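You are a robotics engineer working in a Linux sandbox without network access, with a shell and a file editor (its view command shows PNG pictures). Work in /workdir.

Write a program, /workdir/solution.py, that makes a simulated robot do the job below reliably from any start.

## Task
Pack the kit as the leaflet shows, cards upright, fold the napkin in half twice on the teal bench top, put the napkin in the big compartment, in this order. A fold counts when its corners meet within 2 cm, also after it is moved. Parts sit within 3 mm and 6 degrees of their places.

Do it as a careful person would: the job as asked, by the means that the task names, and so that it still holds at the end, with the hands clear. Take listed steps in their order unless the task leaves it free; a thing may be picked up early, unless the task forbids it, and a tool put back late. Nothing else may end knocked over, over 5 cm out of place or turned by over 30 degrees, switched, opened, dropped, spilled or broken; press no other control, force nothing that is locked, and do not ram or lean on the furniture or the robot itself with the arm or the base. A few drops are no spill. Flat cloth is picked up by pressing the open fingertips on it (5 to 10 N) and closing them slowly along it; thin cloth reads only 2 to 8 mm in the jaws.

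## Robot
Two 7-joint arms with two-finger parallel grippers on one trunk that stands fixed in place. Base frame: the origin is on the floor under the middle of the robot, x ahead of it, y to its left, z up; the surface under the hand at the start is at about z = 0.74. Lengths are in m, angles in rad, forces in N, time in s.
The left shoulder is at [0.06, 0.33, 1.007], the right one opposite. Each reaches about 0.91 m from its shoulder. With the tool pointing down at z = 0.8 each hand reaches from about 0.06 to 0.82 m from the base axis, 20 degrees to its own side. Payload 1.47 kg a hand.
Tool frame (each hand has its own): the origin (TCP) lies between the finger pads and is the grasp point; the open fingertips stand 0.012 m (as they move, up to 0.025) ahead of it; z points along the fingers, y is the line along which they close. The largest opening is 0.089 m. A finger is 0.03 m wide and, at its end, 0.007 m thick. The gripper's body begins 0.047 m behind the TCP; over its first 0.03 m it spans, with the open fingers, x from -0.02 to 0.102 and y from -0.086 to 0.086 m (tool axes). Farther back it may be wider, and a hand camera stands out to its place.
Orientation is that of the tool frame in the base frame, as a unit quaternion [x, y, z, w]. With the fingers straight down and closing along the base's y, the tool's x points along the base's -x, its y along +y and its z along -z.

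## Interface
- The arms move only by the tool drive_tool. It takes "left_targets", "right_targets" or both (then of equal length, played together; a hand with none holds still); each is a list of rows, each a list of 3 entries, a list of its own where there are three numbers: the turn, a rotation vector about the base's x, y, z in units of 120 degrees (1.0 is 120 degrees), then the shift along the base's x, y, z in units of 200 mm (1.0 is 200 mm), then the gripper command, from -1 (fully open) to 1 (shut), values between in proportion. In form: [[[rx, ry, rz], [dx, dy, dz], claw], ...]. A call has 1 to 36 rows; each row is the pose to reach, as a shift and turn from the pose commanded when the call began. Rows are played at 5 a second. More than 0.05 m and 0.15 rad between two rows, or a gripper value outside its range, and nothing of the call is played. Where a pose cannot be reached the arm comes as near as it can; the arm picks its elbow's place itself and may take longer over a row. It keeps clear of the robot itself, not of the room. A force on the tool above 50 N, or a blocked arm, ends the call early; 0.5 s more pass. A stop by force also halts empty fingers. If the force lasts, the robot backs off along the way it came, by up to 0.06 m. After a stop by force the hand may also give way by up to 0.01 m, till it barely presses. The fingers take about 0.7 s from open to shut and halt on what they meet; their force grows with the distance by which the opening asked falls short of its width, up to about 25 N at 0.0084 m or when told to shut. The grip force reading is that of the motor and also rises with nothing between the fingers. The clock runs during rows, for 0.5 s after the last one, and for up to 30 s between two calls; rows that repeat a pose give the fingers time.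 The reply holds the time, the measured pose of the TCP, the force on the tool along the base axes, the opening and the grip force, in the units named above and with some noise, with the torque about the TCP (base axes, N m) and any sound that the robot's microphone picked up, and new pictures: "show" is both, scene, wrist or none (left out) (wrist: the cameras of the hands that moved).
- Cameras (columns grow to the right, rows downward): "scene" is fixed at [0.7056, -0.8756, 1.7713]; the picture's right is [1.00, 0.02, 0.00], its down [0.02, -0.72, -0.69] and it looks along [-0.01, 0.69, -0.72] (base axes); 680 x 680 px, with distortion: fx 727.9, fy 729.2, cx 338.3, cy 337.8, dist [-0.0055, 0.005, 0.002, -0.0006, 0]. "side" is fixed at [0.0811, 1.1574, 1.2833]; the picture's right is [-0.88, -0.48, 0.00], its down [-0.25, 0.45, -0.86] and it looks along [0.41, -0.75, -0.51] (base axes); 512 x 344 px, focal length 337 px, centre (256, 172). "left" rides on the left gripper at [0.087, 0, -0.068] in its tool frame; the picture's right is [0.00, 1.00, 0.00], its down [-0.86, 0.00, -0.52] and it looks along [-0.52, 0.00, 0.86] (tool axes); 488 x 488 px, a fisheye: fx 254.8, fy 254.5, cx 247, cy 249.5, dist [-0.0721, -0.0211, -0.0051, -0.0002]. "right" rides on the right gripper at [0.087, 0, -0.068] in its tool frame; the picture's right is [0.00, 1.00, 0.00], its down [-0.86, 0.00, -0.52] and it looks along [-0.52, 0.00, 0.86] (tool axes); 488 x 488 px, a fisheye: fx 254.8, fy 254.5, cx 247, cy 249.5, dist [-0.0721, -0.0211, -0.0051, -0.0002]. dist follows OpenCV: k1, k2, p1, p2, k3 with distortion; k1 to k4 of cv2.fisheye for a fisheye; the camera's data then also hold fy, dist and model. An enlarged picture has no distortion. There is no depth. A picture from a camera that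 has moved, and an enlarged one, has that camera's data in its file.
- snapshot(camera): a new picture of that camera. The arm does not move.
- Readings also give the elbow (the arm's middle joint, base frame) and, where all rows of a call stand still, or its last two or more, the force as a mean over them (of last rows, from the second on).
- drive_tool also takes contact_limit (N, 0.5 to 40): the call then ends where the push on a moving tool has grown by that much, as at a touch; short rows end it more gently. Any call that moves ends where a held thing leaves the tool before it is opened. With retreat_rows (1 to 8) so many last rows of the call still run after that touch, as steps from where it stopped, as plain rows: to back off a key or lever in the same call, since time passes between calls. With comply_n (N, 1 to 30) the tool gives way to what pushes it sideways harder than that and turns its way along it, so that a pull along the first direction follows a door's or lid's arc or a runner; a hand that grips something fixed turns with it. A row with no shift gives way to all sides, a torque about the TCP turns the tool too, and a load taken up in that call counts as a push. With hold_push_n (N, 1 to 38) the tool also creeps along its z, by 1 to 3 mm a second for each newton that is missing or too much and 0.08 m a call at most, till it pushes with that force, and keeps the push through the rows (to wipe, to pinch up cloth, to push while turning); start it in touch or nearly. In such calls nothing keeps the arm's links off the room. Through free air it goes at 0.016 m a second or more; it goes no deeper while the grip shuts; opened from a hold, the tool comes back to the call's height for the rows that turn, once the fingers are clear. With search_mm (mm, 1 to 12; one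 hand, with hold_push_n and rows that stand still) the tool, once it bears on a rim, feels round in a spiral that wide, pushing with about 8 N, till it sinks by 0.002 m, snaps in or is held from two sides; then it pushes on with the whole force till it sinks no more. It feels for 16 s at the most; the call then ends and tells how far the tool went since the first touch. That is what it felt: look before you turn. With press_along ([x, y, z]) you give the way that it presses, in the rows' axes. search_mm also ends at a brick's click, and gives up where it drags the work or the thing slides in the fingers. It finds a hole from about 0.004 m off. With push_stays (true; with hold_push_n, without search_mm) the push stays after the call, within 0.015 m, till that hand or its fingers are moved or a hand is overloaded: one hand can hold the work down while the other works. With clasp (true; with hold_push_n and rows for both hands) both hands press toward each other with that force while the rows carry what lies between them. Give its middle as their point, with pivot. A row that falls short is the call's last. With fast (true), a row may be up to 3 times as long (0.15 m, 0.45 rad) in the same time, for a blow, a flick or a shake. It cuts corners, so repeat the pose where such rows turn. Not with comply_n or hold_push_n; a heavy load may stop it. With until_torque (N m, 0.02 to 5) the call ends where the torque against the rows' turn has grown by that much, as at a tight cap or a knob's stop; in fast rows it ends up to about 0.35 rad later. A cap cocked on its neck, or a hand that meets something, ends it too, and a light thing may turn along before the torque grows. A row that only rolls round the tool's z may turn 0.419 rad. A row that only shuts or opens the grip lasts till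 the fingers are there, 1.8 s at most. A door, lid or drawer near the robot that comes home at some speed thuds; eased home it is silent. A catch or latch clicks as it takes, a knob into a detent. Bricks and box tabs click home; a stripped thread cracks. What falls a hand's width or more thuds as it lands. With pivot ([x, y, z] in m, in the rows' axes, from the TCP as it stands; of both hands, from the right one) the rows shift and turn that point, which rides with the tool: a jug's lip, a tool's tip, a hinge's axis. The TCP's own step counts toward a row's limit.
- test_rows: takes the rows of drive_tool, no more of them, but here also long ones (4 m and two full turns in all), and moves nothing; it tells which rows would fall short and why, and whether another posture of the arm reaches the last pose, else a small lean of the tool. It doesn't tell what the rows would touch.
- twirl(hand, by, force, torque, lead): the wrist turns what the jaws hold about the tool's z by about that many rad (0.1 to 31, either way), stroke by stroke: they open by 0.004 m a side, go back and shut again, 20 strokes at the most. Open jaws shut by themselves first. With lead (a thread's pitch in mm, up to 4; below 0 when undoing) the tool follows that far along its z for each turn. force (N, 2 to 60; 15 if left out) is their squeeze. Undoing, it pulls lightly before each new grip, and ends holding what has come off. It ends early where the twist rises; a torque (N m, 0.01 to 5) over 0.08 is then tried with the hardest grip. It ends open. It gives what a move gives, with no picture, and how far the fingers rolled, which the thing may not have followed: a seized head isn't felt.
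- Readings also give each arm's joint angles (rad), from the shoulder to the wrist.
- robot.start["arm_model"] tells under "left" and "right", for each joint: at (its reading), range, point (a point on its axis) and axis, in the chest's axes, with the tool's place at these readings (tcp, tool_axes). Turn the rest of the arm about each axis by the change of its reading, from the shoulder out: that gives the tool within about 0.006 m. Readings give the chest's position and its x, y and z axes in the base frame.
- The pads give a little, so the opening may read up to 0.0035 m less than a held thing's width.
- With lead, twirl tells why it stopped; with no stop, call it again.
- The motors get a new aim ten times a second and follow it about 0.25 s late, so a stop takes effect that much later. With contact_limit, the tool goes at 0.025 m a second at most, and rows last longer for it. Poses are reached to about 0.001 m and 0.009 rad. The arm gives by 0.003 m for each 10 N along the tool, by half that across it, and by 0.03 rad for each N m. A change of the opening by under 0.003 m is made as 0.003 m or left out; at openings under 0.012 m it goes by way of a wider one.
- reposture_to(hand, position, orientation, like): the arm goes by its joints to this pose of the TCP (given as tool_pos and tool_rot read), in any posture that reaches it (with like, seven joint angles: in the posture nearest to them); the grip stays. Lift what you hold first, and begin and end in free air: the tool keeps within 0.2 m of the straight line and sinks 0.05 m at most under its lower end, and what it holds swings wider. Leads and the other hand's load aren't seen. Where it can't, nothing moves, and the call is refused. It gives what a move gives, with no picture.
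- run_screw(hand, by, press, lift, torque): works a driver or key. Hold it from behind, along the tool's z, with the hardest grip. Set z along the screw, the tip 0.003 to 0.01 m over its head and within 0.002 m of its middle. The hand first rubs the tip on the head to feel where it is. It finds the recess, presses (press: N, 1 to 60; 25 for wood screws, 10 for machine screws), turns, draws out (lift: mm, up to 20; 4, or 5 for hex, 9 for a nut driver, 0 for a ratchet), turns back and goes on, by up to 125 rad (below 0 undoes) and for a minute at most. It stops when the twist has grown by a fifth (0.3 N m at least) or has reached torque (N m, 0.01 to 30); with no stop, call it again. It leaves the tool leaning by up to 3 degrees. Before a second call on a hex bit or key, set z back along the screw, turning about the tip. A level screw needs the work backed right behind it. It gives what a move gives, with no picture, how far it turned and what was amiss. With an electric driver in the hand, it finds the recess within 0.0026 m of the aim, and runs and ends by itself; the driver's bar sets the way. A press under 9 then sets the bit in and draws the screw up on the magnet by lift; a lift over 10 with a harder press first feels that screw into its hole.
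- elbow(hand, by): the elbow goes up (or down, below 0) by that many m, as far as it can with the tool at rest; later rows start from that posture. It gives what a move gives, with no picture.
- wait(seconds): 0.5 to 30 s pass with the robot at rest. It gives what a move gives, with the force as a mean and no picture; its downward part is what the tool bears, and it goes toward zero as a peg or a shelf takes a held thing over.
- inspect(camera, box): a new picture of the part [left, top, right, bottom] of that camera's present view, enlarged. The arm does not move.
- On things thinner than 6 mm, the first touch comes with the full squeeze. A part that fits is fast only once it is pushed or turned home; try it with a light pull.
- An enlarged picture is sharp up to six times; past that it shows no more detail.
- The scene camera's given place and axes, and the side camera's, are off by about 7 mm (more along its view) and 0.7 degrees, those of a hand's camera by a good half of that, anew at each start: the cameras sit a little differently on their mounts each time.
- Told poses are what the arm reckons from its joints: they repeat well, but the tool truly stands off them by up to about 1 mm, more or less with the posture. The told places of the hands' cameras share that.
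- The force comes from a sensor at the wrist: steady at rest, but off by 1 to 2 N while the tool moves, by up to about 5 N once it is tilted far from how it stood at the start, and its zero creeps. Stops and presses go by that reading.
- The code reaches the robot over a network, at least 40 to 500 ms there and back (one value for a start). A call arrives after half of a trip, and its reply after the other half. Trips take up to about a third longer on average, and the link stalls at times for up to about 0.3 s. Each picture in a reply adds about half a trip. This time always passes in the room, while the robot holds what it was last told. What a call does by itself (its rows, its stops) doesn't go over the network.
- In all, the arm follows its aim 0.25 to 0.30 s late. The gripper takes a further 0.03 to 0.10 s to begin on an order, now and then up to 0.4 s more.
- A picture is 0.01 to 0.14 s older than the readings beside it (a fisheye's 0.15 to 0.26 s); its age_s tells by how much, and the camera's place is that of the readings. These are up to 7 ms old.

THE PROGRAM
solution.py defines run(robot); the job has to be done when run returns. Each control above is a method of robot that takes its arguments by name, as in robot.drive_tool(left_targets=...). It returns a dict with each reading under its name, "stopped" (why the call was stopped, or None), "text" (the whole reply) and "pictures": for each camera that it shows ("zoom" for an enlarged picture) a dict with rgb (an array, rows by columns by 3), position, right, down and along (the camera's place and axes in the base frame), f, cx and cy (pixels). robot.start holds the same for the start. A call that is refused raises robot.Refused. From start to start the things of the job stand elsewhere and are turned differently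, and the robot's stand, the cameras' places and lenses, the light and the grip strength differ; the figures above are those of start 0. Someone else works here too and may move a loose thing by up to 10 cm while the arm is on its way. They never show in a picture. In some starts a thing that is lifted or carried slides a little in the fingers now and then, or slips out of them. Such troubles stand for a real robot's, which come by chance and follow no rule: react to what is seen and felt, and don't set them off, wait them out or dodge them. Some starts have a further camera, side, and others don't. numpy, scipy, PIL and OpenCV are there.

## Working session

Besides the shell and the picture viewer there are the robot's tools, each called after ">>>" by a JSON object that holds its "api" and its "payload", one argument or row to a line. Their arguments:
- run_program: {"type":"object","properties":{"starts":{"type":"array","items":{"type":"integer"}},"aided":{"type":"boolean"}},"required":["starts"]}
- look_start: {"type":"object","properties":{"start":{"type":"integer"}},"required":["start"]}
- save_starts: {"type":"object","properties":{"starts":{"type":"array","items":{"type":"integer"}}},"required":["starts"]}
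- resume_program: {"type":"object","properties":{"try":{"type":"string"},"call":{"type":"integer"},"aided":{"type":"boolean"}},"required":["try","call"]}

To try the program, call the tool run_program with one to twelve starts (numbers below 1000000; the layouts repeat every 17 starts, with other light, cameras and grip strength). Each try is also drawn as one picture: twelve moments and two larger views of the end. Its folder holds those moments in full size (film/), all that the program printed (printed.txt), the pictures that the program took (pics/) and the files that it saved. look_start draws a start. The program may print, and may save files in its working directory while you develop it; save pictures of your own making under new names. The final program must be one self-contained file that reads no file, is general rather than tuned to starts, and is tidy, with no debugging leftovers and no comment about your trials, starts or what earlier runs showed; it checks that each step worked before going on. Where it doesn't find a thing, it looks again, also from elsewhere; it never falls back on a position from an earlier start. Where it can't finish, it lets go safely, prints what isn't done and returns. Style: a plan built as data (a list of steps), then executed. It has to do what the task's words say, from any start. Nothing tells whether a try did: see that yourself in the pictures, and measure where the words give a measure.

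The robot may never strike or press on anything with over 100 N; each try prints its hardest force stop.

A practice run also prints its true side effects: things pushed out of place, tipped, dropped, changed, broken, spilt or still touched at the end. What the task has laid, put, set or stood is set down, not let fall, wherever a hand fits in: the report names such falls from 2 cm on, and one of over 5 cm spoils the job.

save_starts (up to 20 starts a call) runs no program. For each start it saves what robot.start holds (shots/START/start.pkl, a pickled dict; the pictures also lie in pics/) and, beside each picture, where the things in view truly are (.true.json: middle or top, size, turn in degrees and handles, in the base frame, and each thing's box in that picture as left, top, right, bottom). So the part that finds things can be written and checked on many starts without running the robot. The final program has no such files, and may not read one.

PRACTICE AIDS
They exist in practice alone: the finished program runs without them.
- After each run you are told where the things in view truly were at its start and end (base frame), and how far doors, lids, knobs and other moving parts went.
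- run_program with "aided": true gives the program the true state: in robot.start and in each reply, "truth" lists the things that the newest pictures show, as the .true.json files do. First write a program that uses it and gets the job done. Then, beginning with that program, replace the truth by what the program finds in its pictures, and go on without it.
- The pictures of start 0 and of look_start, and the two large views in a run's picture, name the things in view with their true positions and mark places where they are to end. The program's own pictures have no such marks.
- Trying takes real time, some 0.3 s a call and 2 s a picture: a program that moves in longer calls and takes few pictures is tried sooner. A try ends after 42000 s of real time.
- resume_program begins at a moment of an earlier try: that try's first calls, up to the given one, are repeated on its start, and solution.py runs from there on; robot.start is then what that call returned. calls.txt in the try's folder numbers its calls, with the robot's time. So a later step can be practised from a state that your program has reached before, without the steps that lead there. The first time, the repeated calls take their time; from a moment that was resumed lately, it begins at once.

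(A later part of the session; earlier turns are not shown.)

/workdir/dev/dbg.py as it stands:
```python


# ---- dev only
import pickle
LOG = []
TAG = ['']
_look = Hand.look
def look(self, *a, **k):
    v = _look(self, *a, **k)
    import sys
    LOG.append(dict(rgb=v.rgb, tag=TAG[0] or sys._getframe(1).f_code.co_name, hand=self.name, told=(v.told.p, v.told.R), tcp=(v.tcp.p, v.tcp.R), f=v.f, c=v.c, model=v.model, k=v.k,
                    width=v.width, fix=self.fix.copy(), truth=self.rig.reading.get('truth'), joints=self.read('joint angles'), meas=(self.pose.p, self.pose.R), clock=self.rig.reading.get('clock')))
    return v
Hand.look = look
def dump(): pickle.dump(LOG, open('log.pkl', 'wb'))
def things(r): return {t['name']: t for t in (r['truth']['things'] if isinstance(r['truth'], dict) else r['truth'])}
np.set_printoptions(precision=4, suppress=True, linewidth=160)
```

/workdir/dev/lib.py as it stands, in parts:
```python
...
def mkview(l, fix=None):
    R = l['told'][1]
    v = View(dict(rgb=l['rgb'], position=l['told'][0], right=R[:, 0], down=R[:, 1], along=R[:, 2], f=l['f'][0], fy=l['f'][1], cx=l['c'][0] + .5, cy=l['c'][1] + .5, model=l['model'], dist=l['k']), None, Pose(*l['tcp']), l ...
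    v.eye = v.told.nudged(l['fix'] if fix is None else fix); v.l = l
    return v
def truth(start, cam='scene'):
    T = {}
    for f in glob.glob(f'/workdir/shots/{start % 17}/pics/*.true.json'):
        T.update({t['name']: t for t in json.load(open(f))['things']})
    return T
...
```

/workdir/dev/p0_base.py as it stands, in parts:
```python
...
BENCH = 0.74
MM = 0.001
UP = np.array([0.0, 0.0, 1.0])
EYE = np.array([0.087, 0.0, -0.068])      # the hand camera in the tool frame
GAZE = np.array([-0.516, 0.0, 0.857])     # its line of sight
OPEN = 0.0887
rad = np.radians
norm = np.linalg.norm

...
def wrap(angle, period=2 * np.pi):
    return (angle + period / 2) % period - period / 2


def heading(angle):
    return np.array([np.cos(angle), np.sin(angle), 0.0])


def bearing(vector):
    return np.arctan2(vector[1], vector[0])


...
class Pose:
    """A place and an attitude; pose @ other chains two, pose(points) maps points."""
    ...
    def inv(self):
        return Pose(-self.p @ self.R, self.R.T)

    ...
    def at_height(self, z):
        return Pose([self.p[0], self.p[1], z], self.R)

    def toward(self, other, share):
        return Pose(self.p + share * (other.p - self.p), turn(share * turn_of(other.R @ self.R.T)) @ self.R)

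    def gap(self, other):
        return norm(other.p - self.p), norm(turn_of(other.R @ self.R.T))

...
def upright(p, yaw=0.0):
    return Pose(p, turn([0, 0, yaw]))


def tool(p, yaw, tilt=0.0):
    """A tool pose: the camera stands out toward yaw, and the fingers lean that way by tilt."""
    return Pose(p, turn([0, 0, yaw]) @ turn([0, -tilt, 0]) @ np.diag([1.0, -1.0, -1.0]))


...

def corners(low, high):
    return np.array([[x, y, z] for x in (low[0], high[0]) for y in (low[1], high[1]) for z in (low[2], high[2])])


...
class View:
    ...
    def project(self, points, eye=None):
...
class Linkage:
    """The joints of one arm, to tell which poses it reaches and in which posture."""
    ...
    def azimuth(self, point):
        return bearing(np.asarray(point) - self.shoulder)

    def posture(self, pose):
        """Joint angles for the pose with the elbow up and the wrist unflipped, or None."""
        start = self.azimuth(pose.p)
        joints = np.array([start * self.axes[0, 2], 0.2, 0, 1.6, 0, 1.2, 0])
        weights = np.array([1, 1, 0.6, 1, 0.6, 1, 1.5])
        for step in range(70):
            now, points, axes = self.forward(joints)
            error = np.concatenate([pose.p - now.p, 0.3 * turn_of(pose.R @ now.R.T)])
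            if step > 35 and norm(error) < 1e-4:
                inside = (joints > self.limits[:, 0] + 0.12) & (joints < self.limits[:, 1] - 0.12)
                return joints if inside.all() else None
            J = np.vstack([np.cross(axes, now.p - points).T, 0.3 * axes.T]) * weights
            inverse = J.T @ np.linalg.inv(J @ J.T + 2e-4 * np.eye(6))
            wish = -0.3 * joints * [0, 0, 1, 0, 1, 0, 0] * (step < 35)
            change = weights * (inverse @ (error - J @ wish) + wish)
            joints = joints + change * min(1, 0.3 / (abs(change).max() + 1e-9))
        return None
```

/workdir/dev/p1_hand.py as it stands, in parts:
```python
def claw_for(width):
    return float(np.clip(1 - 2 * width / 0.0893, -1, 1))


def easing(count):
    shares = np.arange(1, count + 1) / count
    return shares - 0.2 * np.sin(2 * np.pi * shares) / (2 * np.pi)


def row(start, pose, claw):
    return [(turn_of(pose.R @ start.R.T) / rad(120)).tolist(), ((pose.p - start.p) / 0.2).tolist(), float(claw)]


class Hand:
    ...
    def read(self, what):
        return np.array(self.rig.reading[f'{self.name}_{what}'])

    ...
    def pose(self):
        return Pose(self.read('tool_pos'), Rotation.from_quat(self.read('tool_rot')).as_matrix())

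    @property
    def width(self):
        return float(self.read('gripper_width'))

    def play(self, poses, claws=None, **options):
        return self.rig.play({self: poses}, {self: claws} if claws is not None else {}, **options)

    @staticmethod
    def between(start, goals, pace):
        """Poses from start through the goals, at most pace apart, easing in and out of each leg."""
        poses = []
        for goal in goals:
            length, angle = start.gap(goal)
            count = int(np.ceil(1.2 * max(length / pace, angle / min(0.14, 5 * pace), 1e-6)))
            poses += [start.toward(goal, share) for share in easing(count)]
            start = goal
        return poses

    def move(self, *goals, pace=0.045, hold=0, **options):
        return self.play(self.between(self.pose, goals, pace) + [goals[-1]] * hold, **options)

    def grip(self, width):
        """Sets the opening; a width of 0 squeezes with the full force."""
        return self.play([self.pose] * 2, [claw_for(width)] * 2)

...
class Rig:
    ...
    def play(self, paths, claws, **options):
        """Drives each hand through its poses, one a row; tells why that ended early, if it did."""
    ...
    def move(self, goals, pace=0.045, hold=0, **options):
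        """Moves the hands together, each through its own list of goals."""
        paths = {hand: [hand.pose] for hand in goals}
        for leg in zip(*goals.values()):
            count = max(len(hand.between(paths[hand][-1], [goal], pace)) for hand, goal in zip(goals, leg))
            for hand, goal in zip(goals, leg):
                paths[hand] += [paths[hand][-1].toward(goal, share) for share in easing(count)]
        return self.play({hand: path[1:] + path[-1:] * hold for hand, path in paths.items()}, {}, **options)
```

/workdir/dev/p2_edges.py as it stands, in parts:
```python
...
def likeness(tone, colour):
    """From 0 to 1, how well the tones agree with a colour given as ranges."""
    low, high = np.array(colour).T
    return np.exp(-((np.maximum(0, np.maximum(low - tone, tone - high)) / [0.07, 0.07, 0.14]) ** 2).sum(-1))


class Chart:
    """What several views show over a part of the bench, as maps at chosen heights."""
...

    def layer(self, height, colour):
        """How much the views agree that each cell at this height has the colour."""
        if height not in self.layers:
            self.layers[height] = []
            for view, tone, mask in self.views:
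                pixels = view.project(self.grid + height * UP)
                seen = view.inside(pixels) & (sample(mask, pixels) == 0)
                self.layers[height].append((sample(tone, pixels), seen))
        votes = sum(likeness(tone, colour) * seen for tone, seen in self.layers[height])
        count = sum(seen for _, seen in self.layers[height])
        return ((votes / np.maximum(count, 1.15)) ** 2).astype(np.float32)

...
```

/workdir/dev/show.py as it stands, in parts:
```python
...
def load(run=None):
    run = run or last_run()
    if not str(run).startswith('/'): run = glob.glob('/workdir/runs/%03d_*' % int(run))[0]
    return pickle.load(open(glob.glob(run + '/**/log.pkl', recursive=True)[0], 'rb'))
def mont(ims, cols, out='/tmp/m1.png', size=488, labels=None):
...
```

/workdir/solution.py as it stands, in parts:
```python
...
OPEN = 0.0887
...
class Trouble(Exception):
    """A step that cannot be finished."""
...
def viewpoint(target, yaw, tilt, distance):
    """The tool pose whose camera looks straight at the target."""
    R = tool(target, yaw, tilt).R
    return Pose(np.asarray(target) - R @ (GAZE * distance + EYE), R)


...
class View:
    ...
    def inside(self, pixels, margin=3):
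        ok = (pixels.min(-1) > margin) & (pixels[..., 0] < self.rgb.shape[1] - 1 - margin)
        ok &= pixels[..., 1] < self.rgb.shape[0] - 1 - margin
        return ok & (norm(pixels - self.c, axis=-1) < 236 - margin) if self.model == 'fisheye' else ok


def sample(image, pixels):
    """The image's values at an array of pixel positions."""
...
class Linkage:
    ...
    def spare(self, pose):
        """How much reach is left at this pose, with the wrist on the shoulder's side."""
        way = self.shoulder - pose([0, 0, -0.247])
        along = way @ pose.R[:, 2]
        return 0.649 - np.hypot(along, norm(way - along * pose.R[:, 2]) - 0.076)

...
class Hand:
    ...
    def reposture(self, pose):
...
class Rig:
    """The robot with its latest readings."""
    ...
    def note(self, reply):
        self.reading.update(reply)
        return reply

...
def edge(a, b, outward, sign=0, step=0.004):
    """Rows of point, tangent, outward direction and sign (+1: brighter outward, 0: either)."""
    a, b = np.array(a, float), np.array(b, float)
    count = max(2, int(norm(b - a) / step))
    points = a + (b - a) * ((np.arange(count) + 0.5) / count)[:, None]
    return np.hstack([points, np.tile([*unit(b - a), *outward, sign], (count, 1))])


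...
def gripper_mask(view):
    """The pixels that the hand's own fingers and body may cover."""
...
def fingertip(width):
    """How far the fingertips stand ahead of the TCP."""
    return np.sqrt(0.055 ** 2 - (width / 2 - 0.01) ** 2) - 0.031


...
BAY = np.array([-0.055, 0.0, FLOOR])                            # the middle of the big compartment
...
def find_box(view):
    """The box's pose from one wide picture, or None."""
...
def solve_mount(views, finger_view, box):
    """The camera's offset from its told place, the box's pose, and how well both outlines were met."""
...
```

View /tmp/m1.png

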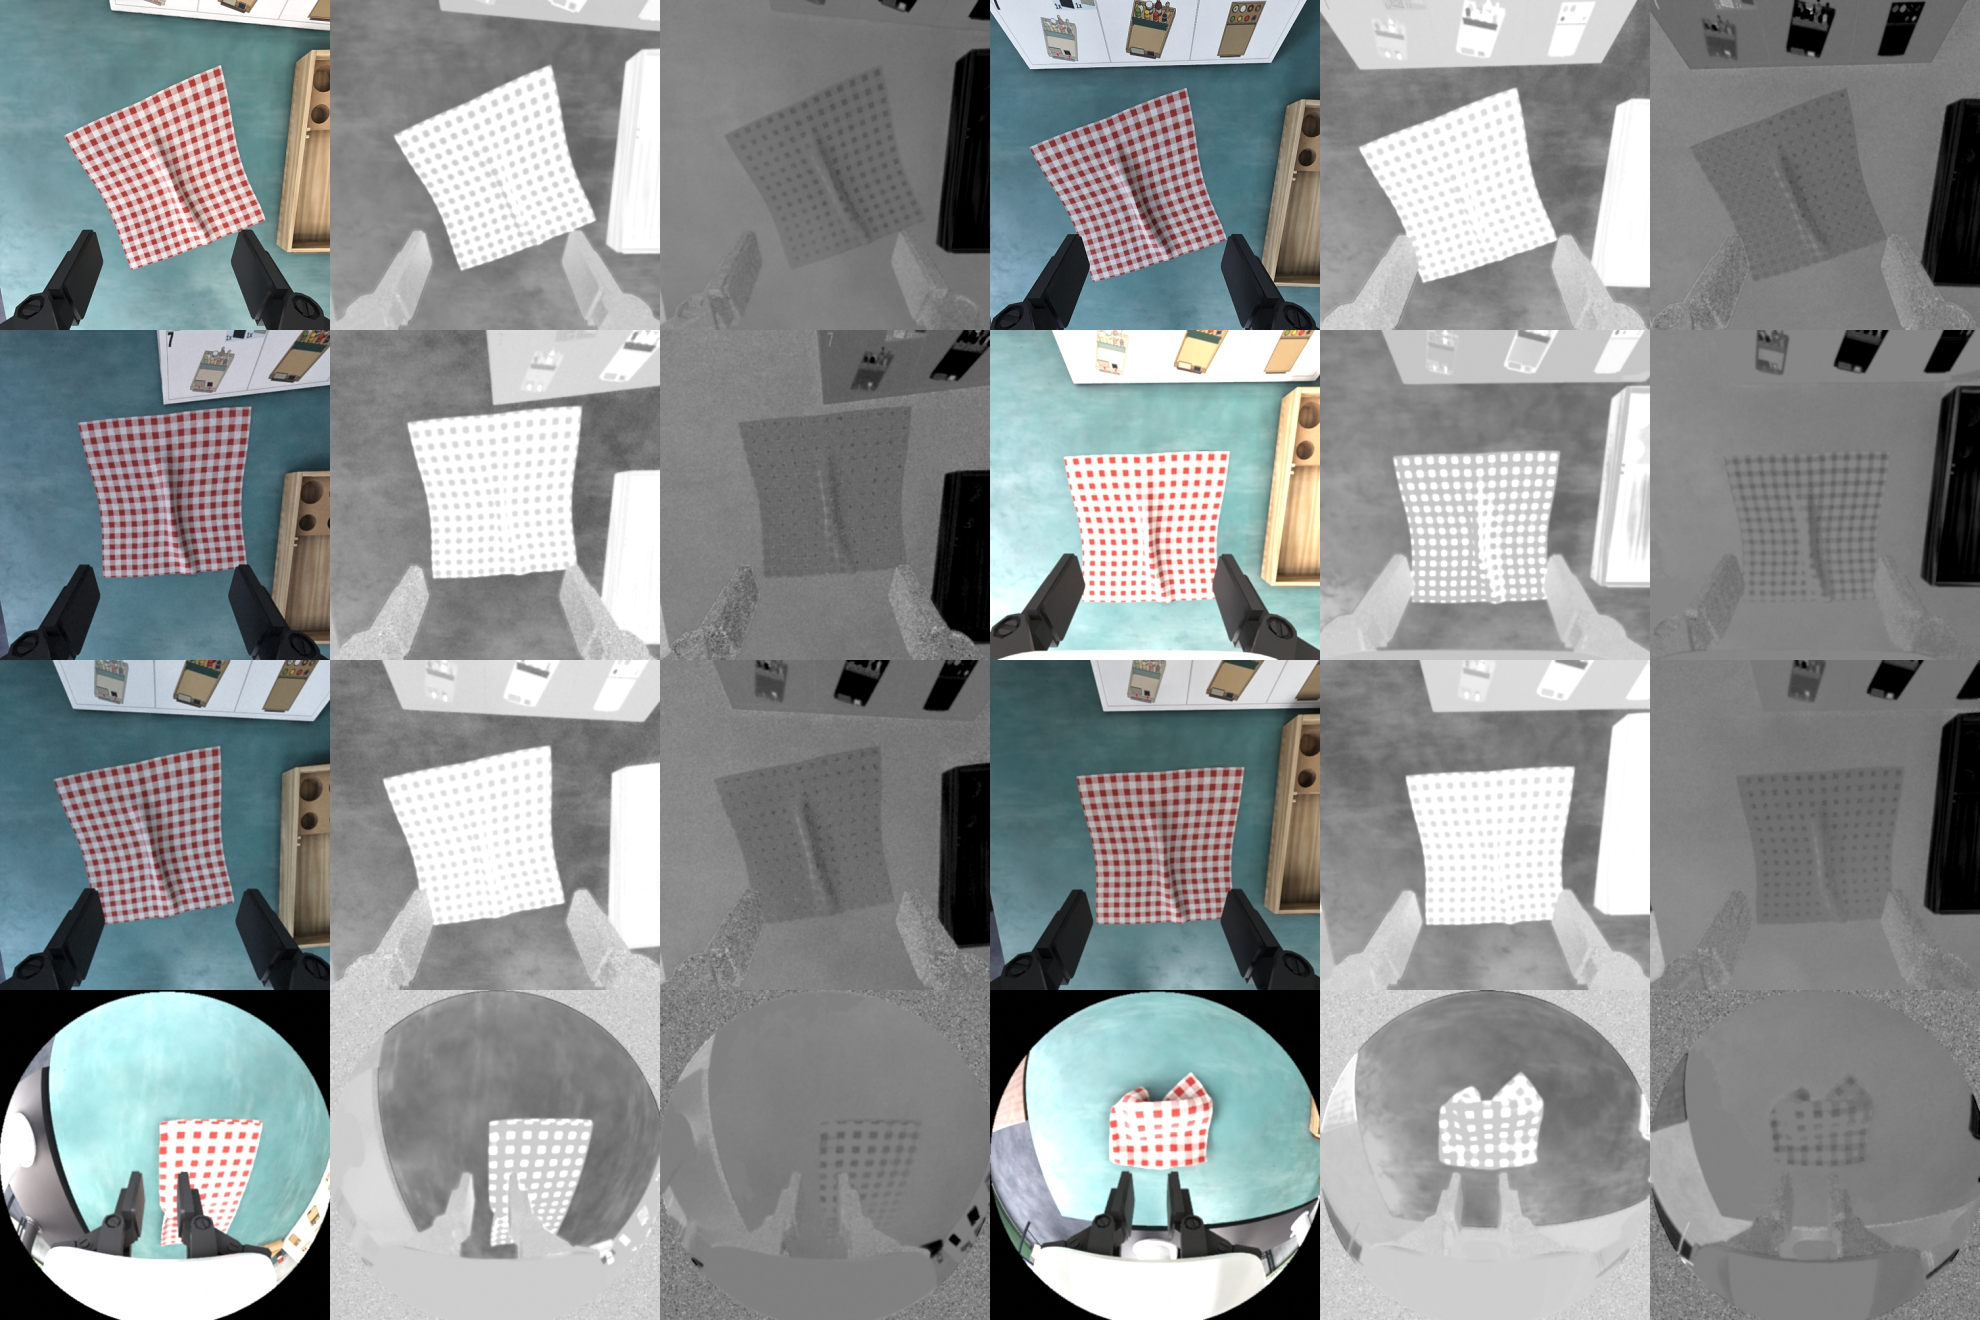

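```bash
cd /workdir && python3 - <<'EOF'
s = open('dev/p0_base.py').read()
s = s.replace('''def corners(low, high):''', '''def overhead(target, yaw, height, tilt=0.17):
    """The tool pose whose camera stands straight over the target."""
    R = tool(target, yaw, tilt).R
    return Pose(np.asarray(target) + height * UP - R @ EYE, R)


def corners(low, high):''')
s = s.replace("OPEN = 0.0887\n", "OPEN = 0.0887\nCRUISE = BENCH + 0.2                      # the TCP's least height on its way\n")
s = s.replace('''    def posture(self, pose):''', '''    def swing(self, pose):
        """How far the hand is turned from pointing its camera away from the shoulder."""
        return wrap(pose.yaw - self.azimuth(pose.p))

    def posture(self, pose):''')
s = s.replace("joints = np.array([start * self.axes[0, 2], 0.2, 0, 1.6, 0, 1.2, 0])", "joints = np.array([start * self.axes[0, 2], 0.2, 0, 1.6, 0, 1.2, -self.swing(pose)])")
open('dev/p0_base.py', 'w').write(s)

s = open('dev/p1_hand.py').read()
a = s.index("    @staticmethod\n    def between")
b = s.index("    def move(self, *goals")
s = s[:a] + s[b:]
s = s.replace("self.play(self.between(self.pose, goals, pace) + [goals[-1]] * hold, **options)", "self.play(between(self.pose, goals, pace) + [goals[-1]] * hold, **options)")
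s = s.replace("len(hand.between(paths[hand][-1], [goal], pace))", "len(between(paths[hand][-1], [goal], pace))")
s = s.replace('''def row(start''', '''def between(start, goals, pace, arm=0.2):
    """Poses from start through the goals, at most pace apart, easing in and out of each leg."""
    poses = []
    for goal in goals:
        length, angle = start.gap(goal)
        count = int(np.ceil(1.2 * max(length / pace, angle / min(0.14, pace / arm), 1e-6)))
        poses += [start.toward(goal, share) for share in easing(count)]
        start = goal
    return poses


def row(start''')
s = s.replace('''    def grip(self, width):''', '''    def route(self, goal, height=CRUISE):
        """Three stations to the goal: up clear of the bench, half way round, and over the goal."""
        first, last = (pose.at_height(max(pose.p[2], height)) for pose in (self.pose, goal))
        half = first.toward(last, 0.5)
        swings = self.arm.swing(first), self.arm.swing(last)
        if abs(swings[0] - swings[1]) > 2:
            half = tool(half.p, self.arm.azimuth(half.p) + np.mean(swings))
        return [first, half, last]

    def go(self, goal, height=CRUISE, hold=0):
        return self.rig.go({self: goal}, height, hold)

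    def grip(self, width):''')
s += '''
    def go(self, goals, height=CRUISE, hold=0):
        """Takes the hands to their goals over the tops of things."""
        return self.move({hand: hand.route(goal, height) + [goal] for hand, goal in goals.items()}, hold=hold)

    def grip(self, hands, width, rows=2):
        return self.play({hand: [hand.pose] * rows for hand in hands}, {hand: [claw_for(width)] * rows for hand in hands})

    def carry(self, hands, frame, goals, pace, hold=0):
        """Moves the hands as one with a frame that goes through the goals."""
        frames = between(frame, goals, pace) + [goals[-1]] * hold
        return self.play({hand: [step @ frame.inv() @ hand.pose for step in frames] for hand in hands}, {})
'''
s = s.replace("        return self.play([self.pose] * 2, [claw_for(width)] * 2)", "        return self.rig.grip([self], width)")
open('dev/p1_hand.py', 'w').write(s)

s = open('dev/p2_edges.py').read()
s = s.replace('''    def layer(self, height, colour):
        """How much the views agree that each cell at this height has the colour."""
''', '''    def seen(self, height):
        """For each view, the tones of the cells at this height and which cells it shows."""
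''').replace('''        votes = sum(likeness(tone, colour) * seen for tone, seen in self.layers[height])
        count = sum(seen for _, seen in self.layers[height])
''', '''        return self.layers[height]

    def layer(self, height, colour):
        """How much the views agree that each cell at this height has the colour."""
        votes = sum(likeness(tone, colour) * seen for tone, seen in self.seen(height))
        count = sum(seen for _, seen in self.seen(height))
''')
open('dev/p2_edges.py', 'w').write(s)
EOF
cat > dev/p7_napkin.py <<'EOF'


# ---------------------------------------------------------------- the napkin

class Cloth:
    """The napkin's outline on the bench."""

    def __init__(self, outline):
        self.outline = outline
        middle, _, angle = cv2.minAreaRect((outline[:, :2] / MM).astype(np.float32))
        self.frame = upright([middle[0] * MM, middle[1] * MM, BENCH], rad(angle))

    def facing(self, angle):
        """Its frame, with x along the side nearest to this heading."""
        return upright(self.frame.p, angle + wrap(self.frame.yaw - angle, np.pi / 2))

    def corners(self, angle):
        """Its corners in that frame's order: back right, front right, front left, back left."""
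        local = self.facing(angle).inv()(self.outline)
        return np.array([self.outline[np.argsort(local @ [x, y, 0])[-2:]].mean(0)
                         for x, y in ((-1, -1), (1, -1), (1, 1), (-1, 1))])

    def sides(self, angle):
        """The lengths of its two sides along the heading, and of the two across it."""
        points = self.corners(angle)
        return norm(points - np.roll(points, -1, 0), axis=1)[[0, 2, 1, 3]].reshape(2, 2)

    def line(self, angle, share, inset):
        """Two points inset from its edges on a line along the heading, at this share of its width from the right."""
        points = self.corners(angle)
        back, front = points[:2] + share * (points[:1:-1] - points[:2])
        frame = upright((back + front) / 2, bearing(front - back))
        x, y, _ = frame.inv()(self.outline).T
        near = (abs(y) < 0.015) & (abs(x) > 0.35 * norm(front - back))
        ends = [np.median(x[near & (x * side > 0)]) if (near & (x * side > 0)).any()
                else side * norm(front - back) / 2 for side in (-1, 1)]
        return frame([[ends[0] + inset, 0, 0], [ends[1] - inset, 0, 0]])


def find_cloth(view, height=0.002):
    """The outline of the red and white check in one picture, or None."""
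    def disc(cells):
        return cv2.getStructuringElement(cv2.MORPH_ELLIPSE, (cells, cells))

    chart = Chart([view], view.eye.p - 0.5, view.eye.p + 0.5, 0.0015)
    (tone, seen), = chart.seen(height)
    plain = seen & (tone[..., 1] > -0.13)
    red = cv2.morphologyEx((plain & (tone[..., 0] > 0.6)).astype(np.uint8), cv2.MORPH_OPEN, disc(3))
    check = cv2.morphologyEx(cv2.morphologyEx(red, cv2.MORPH_CLOSE, disc(25)), cv2.MORPH_OPEN, disc(25))
    if not check.any():
        return None
    white = np.percentile(tone[..., 0][check > 0], 10)
    cloth = (plain & (tone[..., 0] > 0.6 * white)).astype(np.uint8) & cv2.dilate(check, disc(45)) & cv2.dilate(red, disc(33))
    cloth = cv2.morphologyEx(cv2.morphologyEx(cloth, cv2.MORPH_CLOSE, disc(3)), cv2.MORPH_OPEN, np.ones((3, 3)))
    cells = max(cv2.findContours(cloth, cv2.RETR_EXTERNAL, cv2.CHAIN_APPROX_NONE)[0], key=cv2.contourArea)
    return Cloth(chart.grid[cells[:, 0, 1], cells[:, 0, 0]]) if cv2.contourArea(cells) * chart.cell ** 2 > 0.008 else None
EOF
cat > /tmp/a.py <<'EOF'
exec(open('/workdir/dev/lib.py').read())
F = pickle.load(open('dev/fix006.pkl','rb')); ims=[]
for s in range(9):
    v = mkview([l for l in load(f'/workdir/runs/006_start{s}') if l['tag']=='napkin'][0], F[s,'left'])
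    t0=time.time(); c = find_cloth(v); C = np.array(truth(s)['napkin']['own_corners'])[[1,2,3,0]]
    print(s, ((c.corners(0)-C)[:, :2]*1000).round().astype(int).tolist(), (c.sides(0)*1000).round().ravel(), round(time.time()-t0,2))
    im=v.rgb.copy()
    for p in v.project(c.outline+[0,0,.002]): im[int(round(p[1])),int(round(p[0]))]=(0,0,255)
    for p in v.project(c.line(np.pi/2,.5,.02)): cv2.circle(im,tuple(p.round().astype(int)),4,(0,255,0),-1)
    ims.append(im)
mont(ims[2:6],4,size=400)
j = load('/workdir/runs/006_start0')[2]; v=mkview(j); st = pickle.load(open(f'shots/0/start.pkl','rb'))
arm = Linkage(st['arm_model']['right'], Pose(st['chest position'], np.array(st['chest axes']).T)); print(j['joints'], arm.swing(v.tcp), arm.posture(v.tcp))
EOF
python3 /tmp/a.py
```

```text
0 [[0, 2], [-3, 1], [-1, -2], [0, -1]] [304. 305. 312. 302.] 0.11
1 [[14, 6], [-1, 2], [-1, -2], [2, 0]] [292. 304. 312. 304.] 0.11
2 [[-3, 9], [-3, 2], [-1, -1], [-1, -1]] [306. 305. 312. 295.] 0.08
3 [[21, 4], [-1, 2], [-1, -1], [1, 0]] [285. 305. 312. 304.] 0.08
4 [[0, 16], [-1, 1], [-1, 0], [3, -4]] [306. 303. 314. 286.] 0.08
5 [[1, 1], [-3, 1], [-1, -2], [4, -29]] [305. 308. 311. 274.] 0.09
6 [[1, 3], [-1, 2], [-1, -1], [4, -46]] [305. 312. 313. 257.] 0.09
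7 [[-1, 15], [-2, 0], [0, -1], [1, -1]] [306. 306. 314. 289.] 0.09
8 [[-2, 41], [0, 3], [-2, 1], [0, -1]] [311. 305. 312. 264.] 0.08
[ 0.5   0.89  0.23  0.8  -0.25  1.42  0.95] -0.8531585813271283 [ 0.61  0.87 -0.03  0.81 -0.04  1.41  0.87]
```

View /tmp/m1.png

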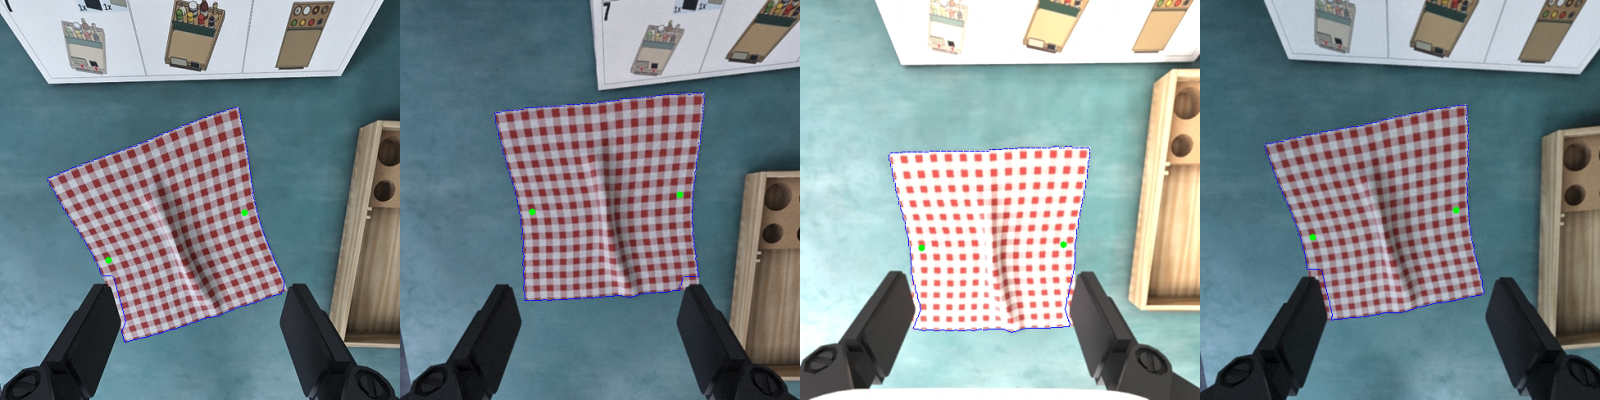

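```bash
cd /workdir && cat > dev/p8_fold.py <<'EOF'


INSET = 0.02        # from a cloth's edge to the middle of the fingertips
LEAN = rad(4)       # hands that work back to back lean this much toward each other


def tips_at(point, yaw, tilt, width):
    """The tool pose that has the fingertips just on this point."""
    pose = tool(point, yaw, tilt)
    return pose + (0.015 * abs(np.sin(tilt)) * UP - fingertip(width) * pose.R[:, 2])


def see_napkin(rig, near, height=0.4):
    """Looks down on the napkin, first over the given point and then round it."""
    hand = rig.left
    rig.right.go(rig.right.rest)
    hand.grip(OPEN)
    spots = [near + np.array(shift) for shift in ([0, 0, 0], [0, 0.15, 0], [-0.15, -0.15, 0], [0.1, 0, 0])]
    for _ in range(7):
        spot = np.clip(spots.pop(0), [0.36, -0.3, BENCH], [0.68, 0.65, BENCH])
        hand.go(overhead(spot, 0, height), hold=3)
        view = hand.look()
        cloth = find_cloth(view)
        if cloth:
            pixels = view.project(cloth.outline)
            if view.inside(pixels, 12).all() and not sample(cv2.dilate(gripper_mask(view), np.ones((9, 9))), pixels).any():
                return cloth
            spots.insert(0, cloth.frame.p - [0.03, 0, 0])
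        if not spots:
            break
    raise Trouble('the napkin is not to be seen whole')


def pinch(rig, grips, opening, layers):
    """Presses each hand's open fingertips on the cloth and closes them; tells if all layers were caught."""
    hands = list(grips)
    poses = {hand: tips_at(point + (0.003 + 0.002 * layers) * UP, yaw, tilt, opening) for hand, (point, yaw, tilt) in grips.items()}
    middle = np.mean([pose.p for pose in poses.values()], 0)
    apart = {hand: (pose.p - middle) * max(0, 0.1 / (norm(pose.p - middle) + 1e-9) - 1) for hand, pose in poses.items()}
    rig.grip(hands, opening)
    rig.go({hand: pose + (0.07 * UP + apart[hand]) for hand, pose in poses.items()})
    rig.move({hand: [pose + 0.02 * UP, pose] for hand, pose in poses.items()}, pace=0.025)
    claws = [claw_for(opening)] * 6 + list(np.linspace(claw_for(opening), 1, 7))
    stopped = rig.play({hand: [hand.pose] * len(claws) for hand in hands}, {hand: claws for hand in hands},
                       hold_push_n=7.5, press_along=[0, 0, -1])
    print('pinch', stopped, [(h.width, h.read('contact_force')[2], ((h.pose.p - poses[h].p) * 1000).round(1).tolist()) for h in hands])
    return all(hand.width > 0.001 * layers for hand in hands)


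def let_go(rig, hands):
    rig.grip(hands, 0.03, rows=3)
    rig.move({hand: [hand.pose + 0.1 * UP] for hand in hands})


def pair_frame(rig):
    """A frame between the fingertips of both hands, with x from the right to the left one."""
    right, left = (hand.pose([0, 0, fingertip(0)]) for hand in (rig.right, rig.left))
    return upright((right + left) / 2, bearing(left - right))


def hang_and_lay(rig, length, end, way, lift=0.02, run=0.04, stretch=0.0):
    """Lifts the pinched cloth till it hangs, and draws it out flat along the way till the hands are at the end."""
    frame = pair_frame(rig)
    spread = {rig.left: stretch / 2, rig.right: -stretch / 2}
    rig.move({hand: [hand.pose + (0.03 * UP + spread[hand] * frame.R[:, 0])] for hand in rig.hands}, pace=0.02)
    frame = pair_frame(rig)
    top = end.p[2] + length + lift
    touch = end + ((length - 0.016) * (UP - way) - run * way)
    begin = touch + (0.02 * UP - 0.02 * way)
    print('hang', rig.carry(rig.hands, frame, [frame.at_height(top), begin.at_height(top)], 0.03, hold=2))
    probe(rig, 'hang')
    print('lay', rig.carry(rig.hands, pair_frame(rig), [touch, end + (0.016 * UP - 0.02 * way), end], 0.02))
    probe(rig, 'laid')
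    let_go(rig, rig.hands)


def wall_line(box):
    """The y of the box's left side at its widest."""
    return box([[-0.18, 0.118, 0], [0.18, 0.118, 0]])[:, 1].max()


def first_grips(rig, cloth, shift=0):
    right, left = cloth.line(np.pi / 2, 0.5, INSET) + shift
    yaw = bearing(left - right)
    return {rig.right: (right, yaw, LEAN), rig.left: (left, yaw, 0.0)}


def draw_napkin_near(rig, box, cloth):
    """Slides the napkin toward the robot till the right hand reaches the middle of its edge."""
    def reached(shift, spare):
        return rig.right.arm.spare(tips_at(*first_grips(rig, cloth, shift)[rig.right], 0)) > spare

    if reached(0, 0.012):
        return cloth
    room = max(0, cloth.outline[:, 1].min() - wall_line(box) - 0.015)
    shifts = [np.array([-far, -min(room, 0.7 * far), 0]) for far in np.arange(0.02, 0.45, 0.005)]
    shift = next((shift for shift in shifts if reached(shift, 0.03)), shifts[-1])
    frame = upright(cloth.frame.p, bearing(shift))
    x, y, _ = frame.inv()(cloth.outline).T
    point = frame([x[(abs(y) < 0.02) & (x > 0)].min() - 0.035, 0, 0])
    hand = rig.left
    if pinch(rig, {hand: (point, bearing(shift) - np.pi / 2 * np.sign(bearing(shift)), 0.0)}, 0.03, 1):
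        hand.move(hand.pose + 0.005 * UP, hand.pose + (shift + 0.005 * UP), pace=0.02)
    let_go(rig, [hand])
    return see_napkin(rig, cloth.frame.p + shift)


def fold_first(rig, box, cloth):
    grips = first_grips(rig, cloth)
    across, along = cloth.sides(np.pi / 2)[::-1]
    pinch(rig, grips, 0.03, 1)
    slack = along.max() - 2 * INSET - norm(grips[rig.left][0] - grips[rig.right][0])
    strip = upright([0.43, wall_line(box) + 0.14, BENCH + 0.005], rad(20))
    way = -strip.R[:, 1]
    hang_and_lay(rig, across.mean() / 2, strip + across.mean() / 4 * way, way, stretch=np.clip(slack - 0.004, 0, 0.03))
    return see_napkin(rig, strip.p)


def back_to_back(rig, right, left):
    yaw = bearing(left - right)
    return {rig.right: (right, yaw + np.pi, -LEAN), rig.left: (left, yaw, -LEAN)}


def fold_second(rig, box, cloth):
    length = cloth.sides(rad(110))[1].mean() / 2
    pinch(rig, back_to_back(rig, *cloth.line(rad(110), 0.5, INSET)), 0.034, 2)
    square = upright([0.43, wall_line(box) + 0.135, BENCH + 0.006], rad(110))
    way = -square.R[:, 1]
    square = square + -0.06 * way
    hang_and_lay(rig, length, square + length / 2 * way, way)
    return see_napkin(rig, square.p, 0.32)


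def stow_napkin(rig, box, cloth):
    length, opening = cloth.sides(rad(110))[1].mean(), 0.04
    margin = opening / 2 + 0.012
    pinch(rig, back_to_back(rig, *cloth.line(rad(110), margin / length, INSET)), opening, 4)
    hanging = length - margin - opening / 2
    end = upright(box(BAY + [hanging - length / 2 + 0.008, 0, 0.01]), box.yaw + np.pi / 2 + rad(6))
    hang_and_lay(rig, hanging + 0.01, end, box.R[:, 0], lift=0.07, run=0.01)
EOF
cat > dev/cal.py <<'EOF'
def calib(h):
    h.go(viewpoint([0.58, 0.15 * h.side, BENCH], -0.3 * h.side, rad(20), 0.45), hold=2); box = find_box(h.look())
    az = h.arm.azimuth(box.p); V = []
    for yaw, tilt, dist, du in ((0, 31, .36, -.04), (-45, 15, .3, -0.05), (45, 15, .3, -0.05), (0, 45, .3, 0.08), (0, 20, .22, -0.02)):
        h.move(viewpoint(box([du, 0, 0.02]), az + rad(yaw), rad(tilt), dist), hold=2); V.append(h.look(box(corners([-.18, -.12, .02], [.18, .12, .03]))))
    h.grip(0.06); v = h.look(h.pose(corners([-.015, -.04, -.01], [.015, .04, .025])))
    h.fix, box, met = solve_mount(V, v, box); print(h.name, h.fix * 1000, met)
    h.go(h.rest); del LOG[-7:]; return box
def shot(rig, cam='scene', tag=None):
    try: r = rig.note(rig.robot.snapshot(camera=cam)); LOG.append(dict(rgb=r['pictures'][cam]['rgb'], tag=tag or cam))
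    except rig.robot.Refused: pass
def own(rig, tag):
    if 'truth' in rig.reading and 'napkin' in things(rig.reading):
        t = things(rig.reading)['napkin']; print(tag, (np.array(t['own_corners']) * 1000).round().astype(int).tolist(), t['lies_open'])
def probe(rig, tag):
    if tag == 'hang': shot(rig, 'side', tag)
    own(rig, tag)
EOF
cat > dev/e6.py <<'EOF'
def run(robot):
    rig = Rig(robot); L, R = rig.left, rig.right
    for k in rig.hands: k.reposture(k.rest)
    box = calib(L)
    try:
        cloth = see_napkin(rig, box([0, 0.36, 0]))
        for step in (draw_napkin_near, fold_first, fold_second, stow_napkin):
            cloth = step(rig, box, cloth); own(rig, step.__name__)
            if cloth: print((cloth.sides(0) * 1000).round().ravel(), rig.reading['clock'])
        R.go(R.rest); L.go(overhead(box(BAY), -0.4, 0.3), hold=3); L.look(); own(rig, 'end')
    finally: dump()
EOF
cat > b.sh <<'EOF'
#!/bin/bash
# dev build: parts + debug hooks + experiment files
cd /workdir; cat dev/p[0-9]_*.py dev/dbg.py "$@" > solution.py; python3 -m py_compile solution.py
EOF
./b.sh dev/cal.py dev/e6.py
```

```text
(no output)
```

>>> {"api": "run_program", "payload": {
  "starts": [0],
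  "aided": true
}}

```text
start 0: the program crashed; ended at 142 s after 75 calls; force stops 0; side effects: none; picture: runs/013_start0/film.png
truly, at the start (base frame, m): gift box middle [0.646, 0.064, 0.758], turned -89.0 degrees; dill seed jar middle [0.852, -0.324, 0.773], turned 113.0 degrees; mustard seed jar middle [0.646, -0.213, 0.773], turned -30.0 degrees; chilli flake jar middle [0.744, -0.319, 0.773], turned -59.0 degrees; peppercorn jar middle [0.513, -0.295, 0.773], turned 111.0 degrees; garlic bulb middle [0.748, -0.182, 0.766], turned 120.0 degrees; salt pot middle [0.579, -0.267, 0.769], turned -10.0 degrees; vinegar bottle middle [0.74, -0.253, 0.793], turned 151.0 degrees; wooden tamper middle [0.379, -0.115, 0.785], turned -33.0 degrees; box divider middle [0.63, -0.123, 0.767], turned 0.0 degrees; gift card middle [0.8, -0.122, 0.773], turned 0.0 degrees; kit price ticket middle [0.899, -0.119, 0.769], turned -76.0 degrees; napkin middle [0.617, 0.405, 0.742], its own corners [[0.417, 0.49, 0.741], [0.532, 0.207, 0.741], [0.819, 0.317, 0.741], [0.699, 0.609, 0.741]], 93% lying open; teal bench top top [0.663, 0.19, 0.74], turned -90.0 degrees; big compartment top [0.59, 0.063, 0.746], turned -89.0 degrees; cup tread middle [0.538, -0.71, 0.746], turned -90.0 degrees
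truly, at the end (base frame, m): gift box middle [0.646, 0.064, 0.758], turned -89.0 degrees; dill seed jar middle [0.852, -0.324, 0.773], turned 113.0 degrees; mustard seed jar middle [0.646, -0.213, 0.773], turned -30.0 degrees; chilli flake jar middle [0.744, -0.319, 0.773], turned -59.0 degrees; peppercorn jar middle [0.513, -0.295, 0.773], turned 111.0 degrees; garlic bulb middle [0.748, -0.182, 0.766], turned 120.0 degrees; salt pot middle [0.579, -0.267, 0.769], turned -10.0 degrees; vinegar bottle middle [0.74, -0.253, 0.793], turned 151.0 degrees; wooden tamper middle [0.379, -0.115, 0.785], turned -33.0 degrees; box divider middle [0.63, -0.123, 0.767], turned 0.0 degrees; gift card middle [0.8, -0.122, 0.773], turned 0.0 degrees; kit price ticket middle [0.899, -0.119, 0.769], turned -76.0 degrees; napkin middle [0.614, 0.405, 0.742], its own corners [[0.416, 0.489, 0.741], [0.53, 0.207, 0.741], [0.816, 0.317, 0.741], [0.698, 0.607, 0.741]], 92% lying open; teal bench top top [0.663, 0.19, 0.74], turned -90.0 degrees; big compartment top [0.59, 0.063, 0.746], turned -89.0 degrees; cup tread middle [0.538, -0.71, 0.746], turned -90.0 degrees
left [ 0.005   0.7887 -4.6763  3.1599 -3.1877  0.6926] 0.9620192307692308
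pinch None [(0.0, np.float64(6.7), [1.5, 0.4, -3.3])]
draw_napkin_near [[416, 489, 741], [530, 207, 741], [816, 317, 741], [698, 607, 741]] 0.92
[305. 302. 310. 301.] 62.7
pinch None [(0.0, np.float64(0.0), [-55.1, -164.4, 135.8]), (0.0, np.float64(0.0), [-14.5, -20.2, 124.4])]
hang out of reach: row 11 (row 11: the arm would meet the other arm; short by 0.017 m and 0.052 rad)
hang [[416, 489, 741], [530, 207, 741], [816, 317, 741], [698, 607, 741]] 0.92
lay out of reach: row 1 (row 1: the arm would meet the other arm; short by 0.017 m and 0.052 rad)
laid [[416, 489, 741], [530, 207, 741], [816, 317, 741], [698, 607, 741]] 0.92
fold_first [[416, 489, 741], [530, 207, 741], [816, 317, 741], [698, 607, 741]] 0.92
[305. 303. 308. 301.] 97.3
pinch None [(0.0, np.float64(-0.6), [-61.6, -188.9, 141.2]), (0.0, np.float64(0.2), [-14.7, -24.9, 123.3])]
hang out of reach: row 3 (row 3: joint 4 at its end (1 is at the shoulder); short by 0.019 m and 0.017 rad)
hang [[416, 489, 741], [530, 207, 741], [816, 317, 741], [698, 607, 741]] 0.92
lay out of reach: row 1 (row 1: joint 4 at its end (1 is at the shoulder); short by 0.01 m and 0.0 rad)
laid [[416, 489, 741], [530, 207, 741], [816, 317, 741], [698, 607, 741]] 0.92
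Traceback (most recent call last):
  File "solution.py", line 874, in run
    cloth = step(rig, box, cloth); own(rig, step.__name__)
  File "solution.py", line 823, in fold_second
    return see_napkin(rig, square.p, 0.32)
  File "solution.py", line 723, in see_napkin
    raise Trouble('the napkin is not to be seen whole')
<run_path>.Trouble: the napkin is not to be seen whole
```

```bash
cd /workdir; python3 dev/show.py - "range(12)" 4 480
```

```text
(no output)
```

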